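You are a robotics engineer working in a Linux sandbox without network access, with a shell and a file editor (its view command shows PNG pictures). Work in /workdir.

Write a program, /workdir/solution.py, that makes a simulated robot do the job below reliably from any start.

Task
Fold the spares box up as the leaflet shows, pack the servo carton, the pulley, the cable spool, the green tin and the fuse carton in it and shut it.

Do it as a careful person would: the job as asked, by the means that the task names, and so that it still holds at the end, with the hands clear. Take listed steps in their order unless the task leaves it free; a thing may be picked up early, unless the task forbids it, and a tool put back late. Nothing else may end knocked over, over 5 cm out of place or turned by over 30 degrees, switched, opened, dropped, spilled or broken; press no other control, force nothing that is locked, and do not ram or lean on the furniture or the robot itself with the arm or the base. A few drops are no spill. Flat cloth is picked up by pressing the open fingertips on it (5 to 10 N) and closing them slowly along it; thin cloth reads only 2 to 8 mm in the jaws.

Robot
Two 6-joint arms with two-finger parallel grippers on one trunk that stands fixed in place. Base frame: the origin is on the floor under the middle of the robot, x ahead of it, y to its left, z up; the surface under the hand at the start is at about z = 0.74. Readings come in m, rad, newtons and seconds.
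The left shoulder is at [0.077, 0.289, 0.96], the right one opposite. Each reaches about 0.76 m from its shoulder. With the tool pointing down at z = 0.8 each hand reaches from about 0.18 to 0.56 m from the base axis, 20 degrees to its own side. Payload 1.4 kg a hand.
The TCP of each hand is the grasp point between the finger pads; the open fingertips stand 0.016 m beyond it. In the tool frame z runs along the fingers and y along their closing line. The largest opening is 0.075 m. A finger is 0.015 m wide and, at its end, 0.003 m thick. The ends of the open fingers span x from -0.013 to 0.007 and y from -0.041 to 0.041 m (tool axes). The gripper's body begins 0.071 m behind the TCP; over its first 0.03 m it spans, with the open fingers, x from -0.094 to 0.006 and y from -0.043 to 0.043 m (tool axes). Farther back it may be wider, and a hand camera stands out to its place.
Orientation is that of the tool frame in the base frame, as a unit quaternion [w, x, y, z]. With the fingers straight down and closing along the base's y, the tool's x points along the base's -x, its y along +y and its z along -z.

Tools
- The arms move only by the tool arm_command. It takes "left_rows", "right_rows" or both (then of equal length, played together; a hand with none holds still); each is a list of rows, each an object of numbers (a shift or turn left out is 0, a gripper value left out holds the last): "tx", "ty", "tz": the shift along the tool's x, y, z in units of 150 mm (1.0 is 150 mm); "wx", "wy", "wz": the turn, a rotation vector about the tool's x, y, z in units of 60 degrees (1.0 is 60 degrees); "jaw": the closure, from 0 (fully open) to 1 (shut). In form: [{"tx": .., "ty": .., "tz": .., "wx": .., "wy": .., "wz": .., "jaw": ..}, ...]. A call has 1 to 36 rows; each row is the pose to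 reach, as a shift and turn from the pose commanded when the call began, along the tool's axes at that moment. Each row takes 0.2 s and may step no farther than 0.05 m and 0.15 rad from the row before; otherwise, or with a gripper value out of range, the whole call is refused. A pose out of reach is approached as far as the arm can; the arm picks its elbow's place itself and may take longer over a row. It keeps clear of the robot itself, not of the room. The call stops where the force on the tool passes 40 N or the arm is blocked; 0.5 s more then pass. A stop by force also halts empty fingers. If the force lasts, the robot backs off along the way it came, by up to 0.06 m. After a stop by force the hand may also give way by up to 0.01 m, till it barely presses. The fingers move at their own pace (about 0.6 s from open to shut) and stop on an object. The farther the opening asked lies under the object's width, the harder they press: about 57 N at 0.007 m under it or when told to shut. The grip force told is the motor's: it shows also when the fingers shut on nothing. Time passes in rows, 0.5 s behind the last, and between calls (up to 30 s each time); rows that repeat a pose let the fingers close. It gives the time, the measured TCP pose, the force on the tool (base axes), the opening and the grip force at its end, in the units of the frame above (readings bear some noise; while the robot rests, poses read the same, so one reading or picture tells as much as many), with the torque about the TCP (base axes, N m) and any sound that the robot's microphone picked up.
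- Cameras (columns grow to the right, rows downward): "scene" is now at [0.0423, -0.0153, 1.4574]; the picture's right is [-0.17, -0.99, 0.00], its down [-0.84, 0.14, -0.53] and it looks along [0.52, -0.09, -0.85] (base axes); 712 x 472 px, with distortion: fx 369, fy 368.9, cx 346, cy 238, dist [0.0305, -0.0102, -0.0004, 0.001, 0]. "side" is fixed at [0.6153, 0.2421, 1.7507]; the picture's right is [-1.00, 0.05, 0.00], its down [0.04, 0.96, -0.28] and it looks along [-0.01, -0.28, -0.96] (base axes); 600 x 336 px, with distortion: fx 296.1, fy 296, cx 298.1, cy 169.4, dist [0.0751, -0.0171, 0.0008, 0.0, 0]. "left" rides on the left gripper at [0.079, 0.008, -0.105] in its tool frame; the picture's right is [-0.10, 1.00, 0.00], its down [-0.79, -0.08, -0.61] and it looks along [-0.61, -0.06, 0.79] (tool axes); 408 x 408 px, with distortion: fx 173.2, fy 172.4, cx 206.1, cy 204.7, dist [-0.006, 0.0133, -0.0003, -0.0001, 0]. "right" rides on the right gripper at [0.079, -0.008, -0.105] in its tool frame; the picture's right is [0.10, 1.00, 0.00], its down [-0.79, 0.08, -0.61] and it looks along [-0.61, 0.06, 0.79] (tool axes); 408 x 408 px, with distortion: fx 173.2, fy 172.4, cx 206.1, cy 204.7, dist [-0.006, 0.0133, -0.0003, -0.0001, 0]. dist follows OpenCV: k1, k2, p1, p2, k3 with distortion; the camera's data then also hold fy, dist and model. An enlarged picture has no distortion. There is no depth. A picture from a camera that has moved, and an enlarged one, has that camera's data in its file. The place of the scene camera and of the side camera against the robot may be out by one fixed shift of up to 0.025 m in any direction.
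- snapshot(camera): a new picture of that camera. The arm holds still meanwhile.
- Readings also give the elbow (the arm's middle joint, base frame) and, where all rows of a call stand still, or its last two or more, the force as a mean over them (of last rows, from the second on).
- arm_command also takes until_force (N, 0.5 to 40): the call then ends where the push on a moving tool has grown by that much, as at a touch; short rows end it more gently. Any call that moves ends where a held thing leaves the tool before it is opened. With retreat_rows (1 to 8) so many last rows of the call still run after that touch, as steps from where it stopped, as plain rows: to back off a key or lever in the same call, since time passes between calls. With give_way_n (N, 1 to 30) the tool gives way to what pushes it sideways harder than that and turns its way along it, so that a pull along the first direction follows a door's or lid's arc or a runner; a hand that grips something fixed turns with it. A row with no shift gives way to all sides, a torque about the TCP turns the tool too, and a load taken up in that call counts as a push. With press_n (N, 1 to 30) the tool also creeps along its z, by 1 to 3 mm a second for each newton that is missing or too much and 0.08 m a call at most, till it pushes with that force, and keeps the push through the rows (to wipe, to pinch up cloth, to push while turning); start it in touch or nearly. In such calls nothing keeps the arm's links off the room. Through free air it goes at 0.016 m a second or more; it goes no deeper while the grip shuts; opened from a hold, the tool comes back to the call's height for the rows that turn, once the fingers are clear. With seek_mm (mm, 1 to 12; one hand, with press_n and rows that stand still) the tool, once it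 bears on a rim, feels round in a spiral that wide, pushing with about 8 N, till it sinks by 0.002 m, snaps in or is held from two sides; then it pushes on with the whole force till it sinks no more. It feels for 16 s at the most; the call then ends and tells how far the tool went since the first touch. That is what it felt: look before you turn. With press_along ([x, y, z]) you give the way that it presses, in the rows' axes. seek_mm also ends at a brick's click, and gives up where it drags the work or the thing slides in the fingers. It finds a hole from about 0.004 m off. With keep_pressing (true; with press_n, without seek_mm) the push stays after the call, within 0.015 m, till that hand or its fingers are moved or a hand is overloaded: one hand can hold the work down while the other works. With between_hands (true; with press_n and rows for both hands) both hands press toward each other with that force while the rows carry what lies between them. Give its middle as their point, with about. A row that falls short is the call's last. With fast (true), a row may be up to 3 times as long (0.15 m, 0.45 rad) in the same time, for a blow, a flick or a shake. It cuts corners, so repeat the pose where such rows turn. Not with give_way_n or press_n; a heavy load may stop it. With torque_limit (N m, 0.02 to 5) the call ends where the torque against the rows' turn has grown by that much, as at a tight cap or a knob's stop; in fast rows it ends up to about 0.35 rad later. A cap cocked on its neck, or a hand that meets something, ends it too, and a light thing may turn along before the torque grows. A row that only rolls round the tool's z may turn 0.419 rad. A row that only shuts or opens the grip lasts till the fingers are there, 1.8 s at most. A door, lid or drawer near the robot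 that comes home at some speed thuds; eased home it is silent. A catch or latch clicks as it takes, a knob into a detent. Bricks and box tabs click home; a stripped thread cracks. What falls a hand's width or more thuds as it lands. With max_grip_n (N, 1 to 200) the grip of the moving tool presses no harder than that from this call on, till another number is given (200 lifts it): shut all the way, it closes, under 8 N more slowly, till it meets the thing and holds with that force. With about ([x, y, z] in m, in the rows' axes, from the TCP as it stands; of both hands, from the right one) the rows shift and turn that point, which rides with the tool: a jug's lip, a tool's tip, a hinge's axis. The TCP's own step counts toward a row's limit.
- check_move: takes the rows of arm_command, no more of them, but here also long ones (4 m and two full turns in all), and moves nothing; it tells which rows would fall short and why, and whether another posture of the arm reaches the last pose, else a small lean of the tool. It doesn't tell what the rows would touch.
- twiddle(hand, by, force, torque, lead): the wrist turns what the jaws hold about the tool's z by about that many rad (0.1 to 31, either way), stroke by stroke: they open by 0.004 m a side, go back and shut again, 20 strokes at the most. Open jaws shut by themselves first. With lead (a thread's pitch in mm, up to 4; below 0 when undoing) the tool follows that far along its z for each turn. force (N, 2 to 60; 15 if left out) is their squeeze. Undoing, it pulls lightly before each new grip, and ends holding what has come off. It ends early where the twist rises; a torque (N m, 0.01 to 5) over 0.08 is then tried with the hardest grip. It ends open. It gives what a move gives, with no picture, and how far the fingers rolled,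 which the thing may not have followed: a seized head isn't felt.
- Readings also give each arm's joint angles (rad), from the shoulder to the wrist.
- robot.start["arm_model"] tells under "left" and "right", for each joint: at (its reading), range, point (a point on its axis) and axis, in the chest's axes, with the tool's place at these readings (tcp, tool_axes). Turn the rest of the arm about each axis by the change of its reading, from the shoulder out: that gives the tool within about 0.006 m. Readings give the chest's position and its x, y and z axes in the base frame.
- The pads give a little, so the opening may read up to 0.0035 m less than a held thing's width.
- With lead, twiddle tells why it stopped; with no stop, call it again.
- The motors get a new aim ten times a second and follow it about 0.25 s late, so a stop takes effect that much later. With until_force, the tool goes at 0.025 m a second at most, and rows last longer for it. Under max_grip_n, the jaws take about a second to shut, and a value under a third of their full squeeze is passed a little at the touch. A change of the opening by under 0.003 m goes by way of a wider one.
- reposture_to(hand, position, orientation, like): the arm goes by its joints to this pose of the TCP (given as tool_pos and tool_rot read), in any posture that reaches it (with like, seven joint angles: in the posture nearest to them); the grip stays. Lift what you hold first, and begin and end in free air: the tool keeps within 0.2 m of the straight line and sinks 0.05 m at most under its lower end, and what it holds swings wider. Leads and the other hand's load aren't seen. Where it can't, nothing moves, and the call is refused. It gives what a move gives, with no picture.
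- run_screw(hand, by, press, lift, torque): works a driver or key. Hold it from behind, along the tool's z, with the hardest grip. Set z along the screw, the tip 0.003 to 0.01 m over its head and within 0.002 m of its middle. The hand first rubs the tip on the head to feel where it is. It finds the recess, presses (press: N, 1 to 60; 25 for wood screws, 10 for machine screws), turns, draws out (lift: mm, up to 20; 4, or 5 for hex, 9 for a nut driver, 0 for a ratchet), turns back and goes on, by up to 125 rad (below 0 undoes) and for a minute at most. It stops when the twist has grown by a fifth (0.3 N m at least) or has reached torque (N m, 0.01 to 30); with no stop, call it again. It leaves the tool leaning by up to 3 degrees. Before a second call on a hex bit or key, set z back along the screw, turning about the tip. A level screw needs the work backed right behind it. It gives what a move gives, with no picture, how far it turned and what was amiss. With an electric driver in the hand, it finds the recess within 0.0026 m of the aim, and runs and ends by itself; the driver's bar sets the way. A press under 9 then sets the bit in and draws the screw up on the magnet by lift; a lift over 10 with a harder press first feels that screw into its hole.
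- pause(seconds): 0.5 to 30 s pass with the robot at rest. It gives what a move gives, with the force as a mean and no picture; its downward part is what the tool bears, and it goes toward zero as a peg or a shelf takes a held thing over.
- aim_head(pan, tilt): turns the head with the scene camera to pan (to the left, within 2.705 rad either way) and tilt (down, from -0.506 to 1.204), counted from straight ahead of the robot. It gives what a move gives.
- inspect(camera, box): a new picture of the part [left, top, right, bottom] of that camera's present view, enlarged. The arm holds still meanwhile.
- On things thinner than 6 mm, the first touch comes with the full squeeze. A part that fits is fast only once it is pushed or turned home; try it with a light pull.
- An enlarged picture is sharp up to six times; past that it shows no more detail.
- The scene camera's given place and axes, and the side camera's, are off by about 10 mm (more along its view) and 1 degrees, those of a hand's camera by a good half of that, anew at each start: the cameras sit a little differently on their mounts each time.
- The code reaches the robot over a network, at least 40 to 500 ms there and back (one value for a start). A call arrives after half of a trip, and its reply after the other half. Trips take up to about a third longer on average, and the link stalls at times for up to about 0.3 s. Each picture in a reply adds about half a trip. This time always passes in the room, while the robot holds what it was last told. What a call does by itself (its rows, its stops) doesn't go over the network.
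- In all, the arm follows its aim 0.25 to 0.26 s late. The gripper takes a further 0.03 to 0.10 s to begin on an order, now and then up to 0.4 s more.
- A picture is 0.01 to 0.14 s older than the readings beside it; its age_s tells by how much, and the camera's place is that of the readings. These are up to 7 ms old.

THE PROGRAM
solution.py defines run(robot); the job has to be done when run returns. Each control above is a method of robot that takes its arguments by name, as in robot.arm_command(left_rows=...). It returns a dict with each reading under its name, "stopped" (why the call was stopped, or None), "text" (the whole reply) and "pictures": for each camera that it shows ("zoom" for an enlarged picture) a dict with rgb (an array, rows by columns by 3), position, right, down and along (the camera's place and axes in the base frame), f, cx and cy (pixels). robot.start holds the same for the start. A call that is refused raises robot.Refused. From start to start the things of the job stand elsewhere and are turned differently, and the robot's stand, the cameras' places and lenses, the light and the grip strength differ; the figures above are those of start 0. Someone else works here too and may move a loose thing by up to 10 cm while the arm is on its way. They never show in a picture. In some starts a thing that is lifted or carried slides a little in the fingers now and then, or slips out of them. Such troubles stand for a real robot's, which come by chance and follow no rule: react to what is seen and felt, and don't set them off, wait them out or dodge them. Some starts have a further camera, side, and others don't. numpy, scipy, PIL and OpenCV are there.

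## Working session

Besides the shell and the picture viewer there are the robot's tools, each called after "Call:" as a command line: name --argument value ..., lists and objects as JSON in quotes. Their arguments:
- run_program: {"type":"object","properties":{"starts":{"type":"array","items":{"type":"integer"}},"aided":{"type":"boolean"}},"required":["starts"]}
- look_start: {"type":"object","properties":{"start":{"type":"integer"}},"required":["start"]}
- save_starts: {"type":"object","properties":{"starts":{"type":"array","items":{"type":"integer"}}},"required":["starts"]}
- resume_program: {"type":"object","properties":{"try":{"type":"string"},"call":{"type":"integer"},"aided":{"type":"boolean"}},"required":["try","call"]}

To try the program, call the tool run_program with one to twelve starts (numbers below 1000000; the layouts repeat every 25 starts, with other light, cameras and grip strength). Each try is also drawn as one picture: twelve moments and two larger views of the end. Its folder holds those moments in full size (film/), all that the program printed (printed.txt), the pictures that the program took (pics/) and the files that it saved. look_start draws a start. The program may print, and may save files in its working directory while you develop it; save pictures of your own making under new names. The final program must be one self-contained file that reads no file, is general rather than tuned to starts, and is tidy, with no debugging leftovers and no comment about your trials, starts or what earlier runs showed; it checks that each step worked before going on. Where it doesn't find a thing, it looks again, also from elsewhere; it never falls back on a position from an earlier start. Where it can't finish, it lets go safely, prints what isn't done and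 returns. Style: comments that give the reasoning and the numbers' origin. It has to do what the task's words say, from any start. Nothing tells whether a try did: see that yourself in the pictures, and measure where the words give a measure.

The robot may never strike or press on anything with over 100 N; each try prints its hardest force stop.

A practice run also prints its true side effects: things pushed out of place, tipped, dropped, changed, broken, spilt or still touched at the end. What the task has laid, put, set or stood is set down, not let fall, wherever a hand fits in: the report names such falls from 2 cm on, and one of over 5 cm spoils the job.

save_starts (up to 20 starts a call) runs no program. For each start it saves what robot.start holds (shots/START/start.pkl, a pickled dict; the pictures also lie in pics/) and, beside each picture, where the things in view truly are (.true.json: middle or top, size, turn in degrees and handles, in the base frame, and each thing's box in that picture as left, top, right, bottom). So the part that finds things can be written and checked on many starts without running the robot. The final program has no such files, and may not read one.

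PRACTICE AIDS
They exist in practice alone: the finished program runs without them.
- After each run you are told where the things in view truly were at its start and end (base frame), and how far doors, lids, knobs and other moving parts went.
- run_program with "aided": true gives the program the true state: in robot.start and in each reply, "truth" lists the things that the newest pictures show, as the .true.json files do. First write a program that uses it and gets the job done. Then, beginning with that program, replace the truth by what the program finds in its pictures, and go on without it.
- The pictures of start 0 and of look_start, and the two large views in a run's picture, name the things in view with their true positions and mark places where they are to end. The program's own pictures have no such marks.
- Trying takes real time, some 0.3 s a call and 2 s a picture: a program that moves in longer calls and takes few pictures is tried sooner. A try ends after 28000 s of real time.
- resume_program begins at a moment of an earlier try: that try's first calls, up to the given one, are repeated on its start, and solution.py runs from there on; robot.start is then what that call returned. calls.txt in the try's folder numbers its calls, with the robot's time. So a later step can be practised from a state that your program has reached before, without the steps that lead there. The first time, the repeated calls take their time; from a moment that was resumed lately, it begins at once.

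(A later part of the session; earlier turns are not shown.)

```bash
cd /workdir/dev; cat p7_job.py
```

```text
# ---------------------------------------------------------------- the job

# A step that scores this much is done where the box stands.
EASY = 14.0
# How often one move may fail before the job is given up.
PATIENCE = 3


class Job:
    def __init__(self, rig):
        self.rig, self.angles = rig, {}
        self.box = self.room = self.scene = None
        self.done, self.failures, self.move = set(), {}, None
        # Where the things were last seen, and where those that are packed stand in the box.
        self.things, self.packed = {}, {}
        # The tray's pose now and before it was drawn nearer.
        self.tray, self.home, self.drawn = None, None, False

    # ------------------------------------------------------------ looking

    def look_round(self):
        """Finds the blank, calibrates the arms and the scene camera on it, and maps the room."""
        rig = self.rig
        rig.take(rig.robot.aim_head(pan=0.0, tilt=1.0))
        pictures = [rig.picture('scene')]
        rig.play({hand: [Key(parked(hand), 75)] for hand in SIDE}, step=40, hold=1)
        camera, why = pictures[0].told, 'the blank is not in view'
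        for _ in range(4):
            pictures.append(rig.picture('scene'))
            before = find_blank(pictures[-1], camera)
            if before is None:
                continue
            box = camera @ inverse(before.camera)
            box = on_table(*box[:2, 3], yaw_of(box))
            # Till the camera is calibrated, things may stand 35 mm from where they seem to.
            self.room = Room(pictures, camera, box, doubt=35)
            try:
                self.box = calibrate(rig, self.room, box, pictures)
            except Failed as failure:
                why = str(failure)
                log('FAILED', why)
                self.park()
                continue
            pictures.append(rig.picture('scene'))
            after = fit_box(pictures[-1], before.camera, spread(25, 1.5), widest=5)
            corners = [pictures[-1].flat(apply(inverse(fit.camera), RIM[::100])) for fit in (before, after)]
            if after.share > 0.7 and np.abs(corners[0] - corners[1]).max() < 2.5:
                self.scene = self.box @ after.camera
                self.room = Room(pictures, self.scene, self.box)
                self.tray = self.room.tray
                return
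            why = 'the blank was moved meanwhile'
            log('FAILED', why)
        raise Failed(why)

    def refresh(self, hand, doubt=None, guesses=({},), mm=8.0, deg=3.0):
        """Measures the box's place, and the creases in doubt, from the hand camera as it stands."""
        arm = self.rig[hand]
        camera, picture = arm.camera, self.rig.picture(hand)
        doubt = {**{k: 6.0 for k, a in self.angles.items() if a and a != 90}, **(doubt or {})}

        def best_fit(box):
            guess = inverse(box) @ camera
            cov = level_play(guess, mm, deg) + spread(1.0, 0.4)
            return max((fit_box(picture, guess, cov, {**self.angles, **more}, doubt, widest=14) for more in guesses), key=lambda fit: fit.count)

        fit = best_fit(self.box)
        if fit.share < 0.75:
            box = search_box(picture, camera, self.angles, self.box)
            fit = max(fit, fit if box is None else best_fit(box), key=lambda fit: fit.count)
        seen = camera @ inverse(fit.camera)
        # Keep the spot under the fingers exact when the pose is laid flat on the table.
        spot = apply(inverse(seen), [*arm.at[:2, 3], TABLE_Z])
        log('   fit', hand, fit.count, round(fit.share, 2), f'dz{spot[2]:.1f}', *[f"{''.join(w[0] for w in k.split())}{fit.angles[k]:.0f}({fit.doubt[k]:.0f})" for k in doubt if fit.doubt[k] < 0.8 * doubt[k]])
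        if fit.count < 120 or fit.share < 0.55:
            raise Failed('the box does not look as it should')
        self.box = on_table(*(arm.at[:3, 3] - rot(UP, yaw_of(seen)) @ spot)[:2], yaw_of(seen))
        log('   box', self.box[:2, 3], round(yaw_of(self.box), 1))
        return fit

    def view(self, spot, distance):
        """Brings a hand camera to look at a spot (in the box frame); returns that hand."""
        choice = choose(self.rig, self.room, self.box, Ways(viewpoints(np.asarray(spot, float), distance), box_points(self.angles)))
        if choice is None:
            raise Failed('no hand can get a view there')
        self.park(other(choice.hand))
        self.go(choice.hand, choice.way.keys[0].within(self.box))
        return choice.hand

    def relocate(self):
        """Finds the box with the scene camera, and measures it anew from above."""
        picture = self.rig.picture('scene')
        for near in (self.box, None):
            box = search_box(picture, self.scene, self.angles, near)
            if box is not None:
                self.box = box
                hand = self.view([0, 50, 0], 330)
                try:
                    return self.measure(hand)
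                except Failed:
                    self.park()
        raise Failed('the box cannot be found')

    def measure(self, hand):
        """Measures every crease that is free to move and can be made out, trying several shapes where it may have sprung."""
        if 'back' in self.angles and self.angles['back'] < 90:
            self.measure_back(hand, 33)
        elif 'top' in self.angles and self.angles.get('front') != 90:
            self.measure_front(hand)
        doubt = {name: 15.0 for name, angle in self.angles.items() if angle != 90 and name in (*SIDES, *EARS, *TUCKS)}
        fit = self.refresh(hand, doubt)
        self.angles.update({name: max(0.0, fit.angles[name]) for name in doubt if fit.doubt[name] < 4})

    def measure_front(self, hand):
        shapes = ((0, 25, 0), (15, 30, 0), (35, 32, 0), (55, 40, 10), (55, 55, 45), (75, 70, 80), (89, 80, 100))
        names = ('front', 'top', 'inner')
        fit = self.refresh(hand, dict.fromkeys(names, 12), [dict(zip(names, shape)) for shape in shapes])
        self.angles.update({name: max(0.0, fit.angles[name]) for name in names})

    def measure_back(self, hand, rest):
        """Finds out whether the tray stands tipped or the lid is in the air, and at what angle."""
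        guesses = [{'floor': a, 'back': 0} for a in (rest, rest + 8)] + [{'floor': 0, 'back': a} for a in (rest, rest / 2, 0)]
        fit = self.refresh(hand, {'floor': 8, 'back': 8}, guesses)
        bend = max(fit.angles['floor'] + fit.angles['back'], 0)
        self.angles.update({'floor': bend, 'back': 0} if fit.angles['floor'] > 12 else {'floor': 0, 'back': bend})

    # ------------------------------------------------------------ getting about

    def go(self, hand, key, load=None):
        walls, back = box_points(self.angles), inverse(np.eye(4) if self.box is None else self.box)
        travel(self.rig, self.room, hand, key, lambda points: walls.query(apply(back, points))[0], load)

    def park(self, *hands):
        for hand in hands or SIDE:
            if np.abs(gap(self.rig[hand].key.T, parked(hand))[:3]).max() > 10:
                self.go(hand, Key(parked(hand)))

    def clear(self):
        """Lets go of whatever the hands touch, lifts them off the work and parks them."""
        rig = self.rig
        for hand, arm in rig.arms.items():
            height = arm.at[2, 3] - TABLE_Z
            if height < 110:
                key = Key(arm.at, min(75.0, arm.width + 25) if arm.width > 1 else 0)
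                # An arm at full stretch can rise only if it draws in as well.
                inwards = unit((shoulder(hand) - key.T[:3, 3]) * [1, 1, 0])
                ends = [pose(inwards * mm + UP * min(80, 120 - height)) @ key.T for mm in range(0, 61, 10)]
                rig.move(hand, key, key, key, max(ends, key=lambda T: min(0.03, arm.model.slack(arm.model.joints_for(T)))), step=12, hold=1)
            if arm.adrift:
                rig.jump(hand, arm.key.T)
        self.park()

    def take_hold(self, hand, key, grip=200):
        """Comes down to a key in the box frame, and either grips the wall there or presses on the card."""
        rig, key = self.rig, key.within(self.box)
        if key.jaw == ASTRIDE:
            stopped = (rig.move(hand, key.raised(55), key.raised(0)) or rig.grip(hand, 0, 5, max_grip_n=grip)
                       or rig.move(hand, key.with_jaw(0), hold=1))
        else:
            stopped = rig.move(hand, key.raised(55), key.raised(8), key.raised(0), key, step=14, hold=1)
        T(self, hand, 'holds')
        if stopped:
            raise Failed(f'the {hand} hand could not take hold of the box')

    def let_go(self, hand, jaw, rise=70):
        key = self.rig[hand].key.raised(0)
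        self.rig.move(hand, key, *[key.with_jaw(jaw)] * 3, key.raised(rise).with_jaw(jaw), hold=1)

    def begin(self, choice, doubt=None):
        """Brings the hand over its work and looks at it, with the other one parked or holding the box."""
        hand, helper, planned = choice.hand, other(choice.hand), self.box

        def look(which):
            fit = self.refresh(which, doubt)
            if np.linalg.norm(apply(self.box, RIM[::100]) - apply(planned, RIM[::100]), axis=1).max() > 45:
                raise Failed('the box is not where it was')
            return fit

        if choice.hold is None:
            self.park(helper)
        else:
            self.park(hand)
            self.go(helper, choice.hold.keys[0].within(self.box))
            look(helper)
            self.take_hold(helper, choice.hold.keys[1])
        self.go(hand, choice.way.keys[0].within(self.box))
        return look(hand)

    def end(self, choice):
        self.let_go(other(choice.hand), choice.hold.keys[1].jaw)

    def slide(self, path):
        """Drags the box along these poses, taking a new grip where an arm's range ends."""
        rig, grips = self.rig, slide_grips(self.angles, (0, -15, 15, -30, 30), (0, -30, 30))
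        while len(path) > 1:
            best = None
            for hand, arm in rig.arms.items():
                margins = np.minimum.accumulate(grips.margins(arm.model, self.room, path))
                values = np.where(margins >= TIGHT, margins - grips.cost + 4 * np.arange(len(path))[:, None], -np.inf)
                values[0], values[-1] = -np.inf, values[-1] + 8
                end, way = np.unravel_index(values.argmax(), values.shape)
                if values[end, way] > (best.score if best else -np.inf):
                    best, last = Choice(values[end, way], hand, grips.ways[way]), end
            if best is None:
                raise Failed('no hand can slide the box on')
            hand, key = best.hand, best.way.keys[1]
            self.begin(best)
            self.take_hold(hand, key, 40)
            # The table's friction is 0.4 of the press.
            drag = -0.4 * key.load[2] * unit(path[last][:3, 3] - path[0][:3, 3] + 1e-6)
            if rig.move(hand, *[Key(box @ key.T, None, key.load[:3] + drag) for box in path[1:last + 1]], step=12, turn=4, hold=1):
                raise Failed('the box would not slide')
            T(self, hand, f'slid {last}/{len(path) - 1}')
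            self.box, path = path[last], path[last:]
            rig.move(hand, Key(rig[hand].at))
            self.let_go(hand, key.jaw)
            self.refresh(hand)

    def pending(self):
        """The moves that are left, in the leaflet's order; those of one group may go in any order."""
        done, tipped_up = self.done, self.angles.get('floor', 0) > 0
        tucks = [name for name in TUCKS if name not in done]
        groups = [[name for name in group if name not in done] for group in (SIDES, EARS, ['top'], ['front'], ['tabs'])]
        # Wings and flap are folded while the tray stands tipped and the lid lies on the table.
        groups += [['back'] * bool(tucks and not tipped_up), tucks, ['floor'] * bool(tucks or tipped_up)]
        groups += [[name for name in group if name not in done] for group in (['things'], THINGS, ['tray'], ['lid'])]
        return [group for group in groups if group]

    def next_move(self):
        """The easiest of the next moves and how to do it; the box is slid to a better place first if that helps."""
        names, *later = self.pending()
        steps = {name: self.packing(name) if name in THINGS else plan_step(name, self.angles) for name in names}
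        for name, step in steps.items():
            step.shuffled(self.failures.get(name, 0))

        def easiest():
            choices = {name: step.choose(self.rig, self.room, self.box) for name, step in steps.items()}
            # The box fills up as it is packed, so there the hardest thing goes first.
            self.move = (min if names[0] in THINGS else max)(names, key=lambda name: choices[name].score if choices[name] else -np.inf)
            return choices[self.move]

        choice = easiest()
        # The flat blank has nothing to grip, so it is slid as little as may be.
        flat = all(self.angles.get(side, 0) <= 55 for side in SIDES)
        if choice is None or choice.score < (3 if flat or self.move in THINGS else EASY):
            ahead, then = dict(self.angles), []
            for group in [] if flat else [names] + [group for group in later if group[0] in LEAVES and group != ['tabs']][:2]:
                then += [plan_step(name, ahead) for name in group if group is not names]
                for done in group:
                    ahead.update(LEAVES.get(done, {}))
            slides = (Shifts if flat else Slides)(self.rig, self.room, self.box, self.angles, slide_grips(self.angles, (0, -30, 30), (0,)))
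            path, scores = best_place(self.rig, self.room, slides, list(steps.values()), then, 0.1 if flat else 0.004)
            if path is not None and (choice is None or (scores.min() if self.move in THINGS else scores.max()) > choice.score + 2):
                self.slide(path)
                choice = easiest()
        if choice is None:
            raise Failed(f'no hand can get at the {self.move}')
        log('==', self.move, choice.hand, round(choice.score), 'cost', round(choice.way.cost, 1), choice.hold and (round(choice.hold.cost, 1), choice.hold.keys[1].jaw), 't', round(self.rig.reply['time_s']))
        return choice

    def work(self):
        """Does all moves. After a failure the hands are cleared and the box is measured anew."""
        lost = False
        while self.pending():
            try:
                if lost:
                    self.clear()
                    self.relocate()
                    lost = False
                self.move = self.pending()[0][0]
                if self.move in ('things', 'tray'):
                    {'things': self.get_ready, 'tray': self.put_back_tray}[self.move]()
                else:
                    self.do(self.next_move())
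                self.done.add(self.move)
                keep(self.move.replace(' ', '_'), self)
            except Failed as failure:
                self.failures[self.move], lost = self.failures.get(self.move, 0) + 1, True
                if self.move in THINGS:
                    self.done.discard('things')
                log('FAILED', failure, changes(self.rig.reply))
                if self.failures[self.move] > PATIENCE:
                    raise

    def do(self, choice):
        name = self.move
        if name in SIDES:
            self.crease(name, choice, 45, 77.5, 145)
        elif name in TUCKS:
            self.crease(name, choice, 35.2 if name == 'flap' else 36.2, *TUCK[name])
        elif name in EARS:
            self.ear(name, choice)
        elif name in THINGS:
            self.pack(name, choice)
        elif name == 'top':
            self.crease(name, choice, 50.4, 22)
        else:
            {'front': self.front, 'tabs': self.tabs, 'back': self.back, 'floor': self.lay_down, 'lid': self.shut}[name](choice)

    # ------------------------------------------------------------ folding

    def stroke(self, hand, s, length, rest, tilts):
        """Lifts a flap from its rest by tilting the hand. Returns the hand's tilt, or None if it was stopped."""
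        rig, arm, press = self.rig, self.rig[hand], s.press

        def span(tilt):
            rise = min(length, s.inset * sin(max(tilt, 0)) + length * sin(rest))
            return s.inset * cos(tilt) + max(1.5, math.sqrt(length ** 2 - rise ** 2))

        # The jaws take up their slack under a light press, since tips that slide under load trip the
        # force stop. The squeeze acts against the pinning tip's friction, about half of the press.
        reach, shove = span(0), press / 4 if rest < 15 else 0
        if (rig.move(hand, s.key(-3, 75, press=0, above=8), s.key(-3, 75, press=0, above=3), s.key(-3, 75, press=0),
                     *[s.key(-3, 75, press=6)] * 2, *[s.key(-3, reach, reach - 2, press=6)] * 4, s.key(-3, reach, reach - 2, press=press / 1.5),
                     *[s.key(-3, reach, reach - 2, shove=shove)] * 2, *[s.key(-3, reach, reach - 9, shove=shove)] * 2,
                     step=14, max_grip_n=0.46 * press + shove / 2)):
            T(self, hand, 'stopped')
            return None
        short = min(0.0, arm.width + 1.5 - span(0))
        stopped = rig.move(hand, *[s.key(t, span(t), span(t) + short - 9, shove=shove) for t in tilts])
        T(self, hand, f'stroke {span(tilts[-1]):.0f}')
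        return None if stopped else tilts[-1]

    def press_over(self, hand, s, bend):
        """Presses a standing flap over, with the inner tip far enough in for the flap's edge to pass."""
        rig = self.rig
        angles = np.linspace(90, bend, 6)
        if not rig.move(hand, s.key(0, 75, press=0, above=8), s.key(0, 75, press=0), *[s.key(0, 75, press=10)] * 2,
                        *[s.over(a, min(s.press, a / 7)) for a in angles], step=3, turn=4, hold=1, max_grip_n=16):
            rig.pause(SET)
        T(self, hand, f'over {bend:.0f}')
        rig.move(hand, s.over(120, 10), s.over(90, 8), s.key(10, 75, press=4), step=6)

    def crease(self, name, choice, length, least, bend=None):
        """Folds a flap that lies on the table till it rests at 'least' degrees or more.

        With a bend, it is stood up and then pressed over that far, which has to be done at least once.
        """
        rig, hand, s = self.rig, choice.hand, choice.way.straddle
        creases = {name: 15, 'inner': 10} if name == 'top' else {name: 15}
        self.angles.setdefault(name, 0.0)
        fit, presses = self.begin(choice, creases), 0
        for _ in range(14):
            self.angles.update({k: max(0.0, fit.angles[k]) for k in creases})
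            rest = self.angles[name] + 0.87 * self.angles['inner'] if name == 'top' else self.angles[name]
            log('  rest', round(rest), changes(rig.reply))
            # Pressing it over again adds less each time, so the demand eases.
            if rest >= least - 2 * max(presses - 1, 0) and (presses or not bend):
                return
            if bend and rest > 50:
                s = s.moved(min(length, 71 - length * cos(rest)), self.box)
                rig.move(hand, s.key(0, 75, press=0, above=55), s.key(0, 75, press=0, above=20))
                self.press_over(hand, s, bend)
                self.angles[name], presses = bend * KEPT, presses + 1
            else:
                s = s.moved(min(68.5 - length * cos(rest), 75 - length), self.box)
                rig.move(hand, s.key(-3, 75, press=0, above=20))
                # While the flap is flat, only the pad's last 3 mm bear on it, so that stroke is short. The
                # wall top shares its bend with the inner wall, and needs a long one to keep any of it.
                tilts = (0, 3, 6, 10, 14, 18) if rest < 6 else (2, 8, 13, 19, 25, 30)
                tilt = self.stroke(hand, s, length, rest, tilts if bend else (*tilts, tilts[-1] / 2 + 18, 37)) or 0
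                if not tilt:
                    s.press = 19.0
                self.angles[name] = min(rest + 15, 45) if bend else self.angles[name] + 8
                # Under about 25 degrees of rest, closing the jaws only drags the box along.
                if bend and tilt and rest > 22 and not rig.move(hand, s.closed(30), s.closed(34), step=3, hold=2):
                    self.angles[name] = 60
                if tilt and (self.angles[name] == 60 or not bend):
                    rig.pause(SET / 2)
                    T(self, hand, 'held')
                rig.move(hand, s.key(tilt, 75, press=8), s.key(tilt / 3, 75, press=0, above=3))
            rig.move(hand, s.key(0, 75, press=0, above=70), hold=1)
            fit = self.refresh(hand, creases, [{}, {name: rest}])
        raise Failed(f'the {name} would not fold')

    def ear(self, name, choice):
        rig, hand, side = self.rig, choice.hand, PANELS[name][0]
        self.angles.setdefault(name, 0.0)
        self.angles[side] = min(self.begin(choice).angles[side], 89)
        keys = [key.within(self.box) for key in ear_keys(name, self.angles[side], choice.way.lean, choice.way.rolls, 10)[0]]
        stopped = rig.move(hand, keys[0].raised(50), *keys, hold=1)
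        T(self, hand, 'bent')
        if stopped or rig[hand].lag > 18:
            raise Failed(f'the {name} jammed')
        rig.settle(hand, 2.5)
        rig.pause(SET)
        T(self, hand, 'held')
        rig.move(hand, keys[9].raised(0), keys[8].raised(0), keys[8].raised(60), hold=1)
        self.end(choice)
        fit = self.refresh(hand, {name: 15}, [{name: angle} for angle in (88, 45, 0)])
        T(self, hand, 'left')
        # An ear that is well in hardly shows against the card behind it.
        self.angles[name] = fit.angles[name] if fit.doubt[name] < 5 else 88
        if self.angles[name] < 65:
            raise Failed(f'the {name} sprang back')

    def front(self, choice):
        """Raises the front wall, and rolls its top and the inner wall over the ears."""
        rig, hand, arm, shape = self.rig, choice.hand, self.rig[choice.hand], choice.way.shape
        self.begin(choice)
        for _ in range(3):
            if self.angles.get('front', 0) >= 27:
                break
            keys = [key.within(self.box) for key in front_keys(RAISE, *shape)]
            rig.move(hand, keys[0].raised(50), keys[0], step=12, hold=1, max_grip_n=200)
            rig.settle(hand)
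            if rig.move(hand, *keys[1:], step=6, hold=1):
                raise Failed('the front wall would not rise')
            T(self, hand, 'lift')
            rig.pause(SET / 2)
            start = front_keys(ROLL, *shape)[0].within(self.box)
            rig.move(hand, *[key.raised(0).with_jaw(30) for key in keys[-2:3:-1]], keys[4].raised(50).with_jaw(30), start.raised(30), hold=1)
            self.measure_front(hand)
            T(self, hand, 'lifted')
        else:
            raise Failed('the front wall would not stay up')
        path = ROLL_AGAIN if self.angles['top'] + self.angles['inner'] > 70 else ROLL
        keys = [key.within(self.box) for key in front_keys(path, *shape)]
        rig.move(hand, keys[0].raised(30), keys[0], step=12, hold=1, max_grip_n=200)
        rig.settle(hand)
        for k, key in enumerate(keys[1:-3]):
            if rig.move(hand, key, step=8, hold=1):
                raise Failed('the front wall would not roll')
            T(self, hand, f'key {k + 1}')
        for _ in range(4):
            rig.move(hand, *keys[-3:-1], step=6, hold=1)
            short = arm.at[2, 3] - keys[-2].T[2, 3]
            T(self, hand, 'down')
            rig.move(hand, keys[-1] if short < 8 else keys[-1].raised(short), step=4, hold=2)
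            T(self, hand, 'closed')
            if short < 8:
                break
            rig.move(hand, keys[-3].raised(short - 12), step=6)
        clicks = rig.clicks
        rig.grip(hand, 0, 8, max_grip_n=8)
        T(self, hand, 'pinched')

        def at(z, jaw, lean, fz=0):
            return front_keys([(-72.5 + jaw / 2 + 1.5, z, 0, fz, lean, jaw)], *shape)[0].within(self.box)

        for force, lean in ((8, 0), (14, 0), (24, 0), (12, -8), (14, 15), (8, 0), (14, 0)):
            # Front wall, ears and inner wall together are 9 mm thick.
            if rig.clicks - clicks >= 2 or not 6 < arm.width < 14:
                break
            rig.move(hand, *[at(15, 12, 0)] * 2, at(33, 12, lean, 2), step=6, hold=1)
            T(self, hand, 'up')
            rig.grip(hand, 0, 6, max_grip_n=force)
            T(self, hand, 'squeezed')
            rig.move(hand, at(31, 0, lean, -force / 2), at(27, 0, lean, -force), at(14, 0, lean, -force), step=3, hold=2)
            T(self, hand, f'RATCHET {force} {lean} clicks {rig.clicks - clicks}')
            rig.move(hand, at(15, 0, 0))
            rig.grip(hand, 0, 4, max_grip_n=8)
        for jaw in (12, 16, ASTRIDE):
            rig.grip(hand, jaw, 2, max_grip_n=200)
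        rig.move(hand, arm.key.raised(70), hold=1)
        self.end(choice)
        T(self, hand, 'left')
        if rig.clicks - clicks >= 2:
            self.done.add('tabs')
        else:
            self.measure_front(hand)
            if self.angles['front'] < 80:
                raise Failed('the inner wall did not stay down')
        self.angles.update(LEAVES['front'])

    def tabs(self, choice):
        rig, hand = self.rig, choice.hand
        self.begin(choice)
        key = choice.way.keys[1].within(self.box)
        rig.move(hand, key.raised(14), hold=1)
        rig.settle(hand)
        rig.move(hand, key.raised(3), *[key.raised(0).towards(key, s) for s in (0.25, 0.5, 0.75, 1)], step=4, hold=4)
        T(self, hand, 'pressed')
        rig.move(hand, key.raised(0), key.raised(60), hold=1)
        if rig.clicks < 2:
            self.angles['front'] = 89
            self.done.discard('front')
            raise Failed('the tabs did not click home')

    def tip(self, choice, turns):
        """Takes the tray through these angles by a side wall. It may turn in the pinch; then it is put back."""
        rig, hand, G = self.rig, choice.hand, choice.way.G
        self.begin(choice)
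        key = tipping(G, turns[0]).with_jaw(30).within(self.box)
        rig.move(hand, key.raised(50), key.raised(0), hold=1)
        rig.settle(hand, 2.5)
        rig.grip(hand, 0, 6, max_grip_n=200)
        for start, deg in zip(turns, turns[1:]):
            rig.move(hand, *[tipping(G, a).within(self.box) for a in np.linspace(start, deg, 9)[1:]], turn=5, hold=1)
            T(self, hand, f'tipped {deg}')
            self.angles.update({'floor': deg, 'back': 0})
            if deg == max(turns):
                rig.pause(SET)
            elif deg > start:
                reached = self.refresh(hand, {'floor': 10}, [{'floor': deg * part} for part in (1, 0.6, 0.2)]).angles['floor']
                if reached < deg - 8:
                    rig.move(hand, *[tipping(G, a).within(self.box) for a in np.linspace(deg, deg - reached, 4)], turn=5)
                    break
        key = rig[hand].key.raised(0)
        rig.move(hand, key, *[key.with_jaw(30)] * 3, key.raised(70).with_jaw(30), hold=1)
        self.measure_back(hand, 33)
        T(self, hand, 'left')

    def back(self, choice):
        """Bends the back wall's crease by tipping the tray up. It stays tipped, with the lid flat on the table."""
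        if not self.angles.get('floor'):
            self.tip(choice, TIP_TURNS)
        if not self.angles['floor']:
            raise Failed('the back wall would not stay bent')

    def lay_down(self, choice):
        if self.angles['floor']:
            self.tip(choice, (self.angles['floor'], 0))
        if self.angles['floor']:
            raise Failed('the box would not stand level')

    def shut(self, choice):
        rig, hand = self.rig, choice.hand
        log('shut', choice.way.shape)
        self.begin(choice, {'back': 8})
        rest = self.angles['back']
        keys = [key.within(self.box) for key in shut_keys([(rest, 16, 14), *SHUT], *choice.way.shape)]
        rig.move(hand, keys[0].raised(0), hold=1)
        rig.settle(hand, 2.5)
        for k, key in enumerate(keys[1:]):
            rig.move(hand, key, step=10, hold=1)
            peek(rig, hand)
            T(self, hand, f'shut {SHUT[k][0]}')
            if k == LET_GO:
                rig.pause(SET / 2)
                self.end(choice)
                self.angles.update(lid_angles(SHUT[k][0]))
                self.park(other(hand))
                peek(rig, hand)
                T(self, hand, 'alone')
        for f in (5, 10):
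            rig.move(hand, Key(keys[-1].T, 0, -f * UP), hold=2)
            peek(rig, hand)
            T(self, hand, f'press {f}')
        rig.pause(SET)
        rig.move(hand, keys[-1].raised(0), keys[-1].raised(70), step=8, hold=1)
        for _ in range(3):
            peek(rig, hand)
            T(self, hand, 'left')
            rig.pause(5)
```

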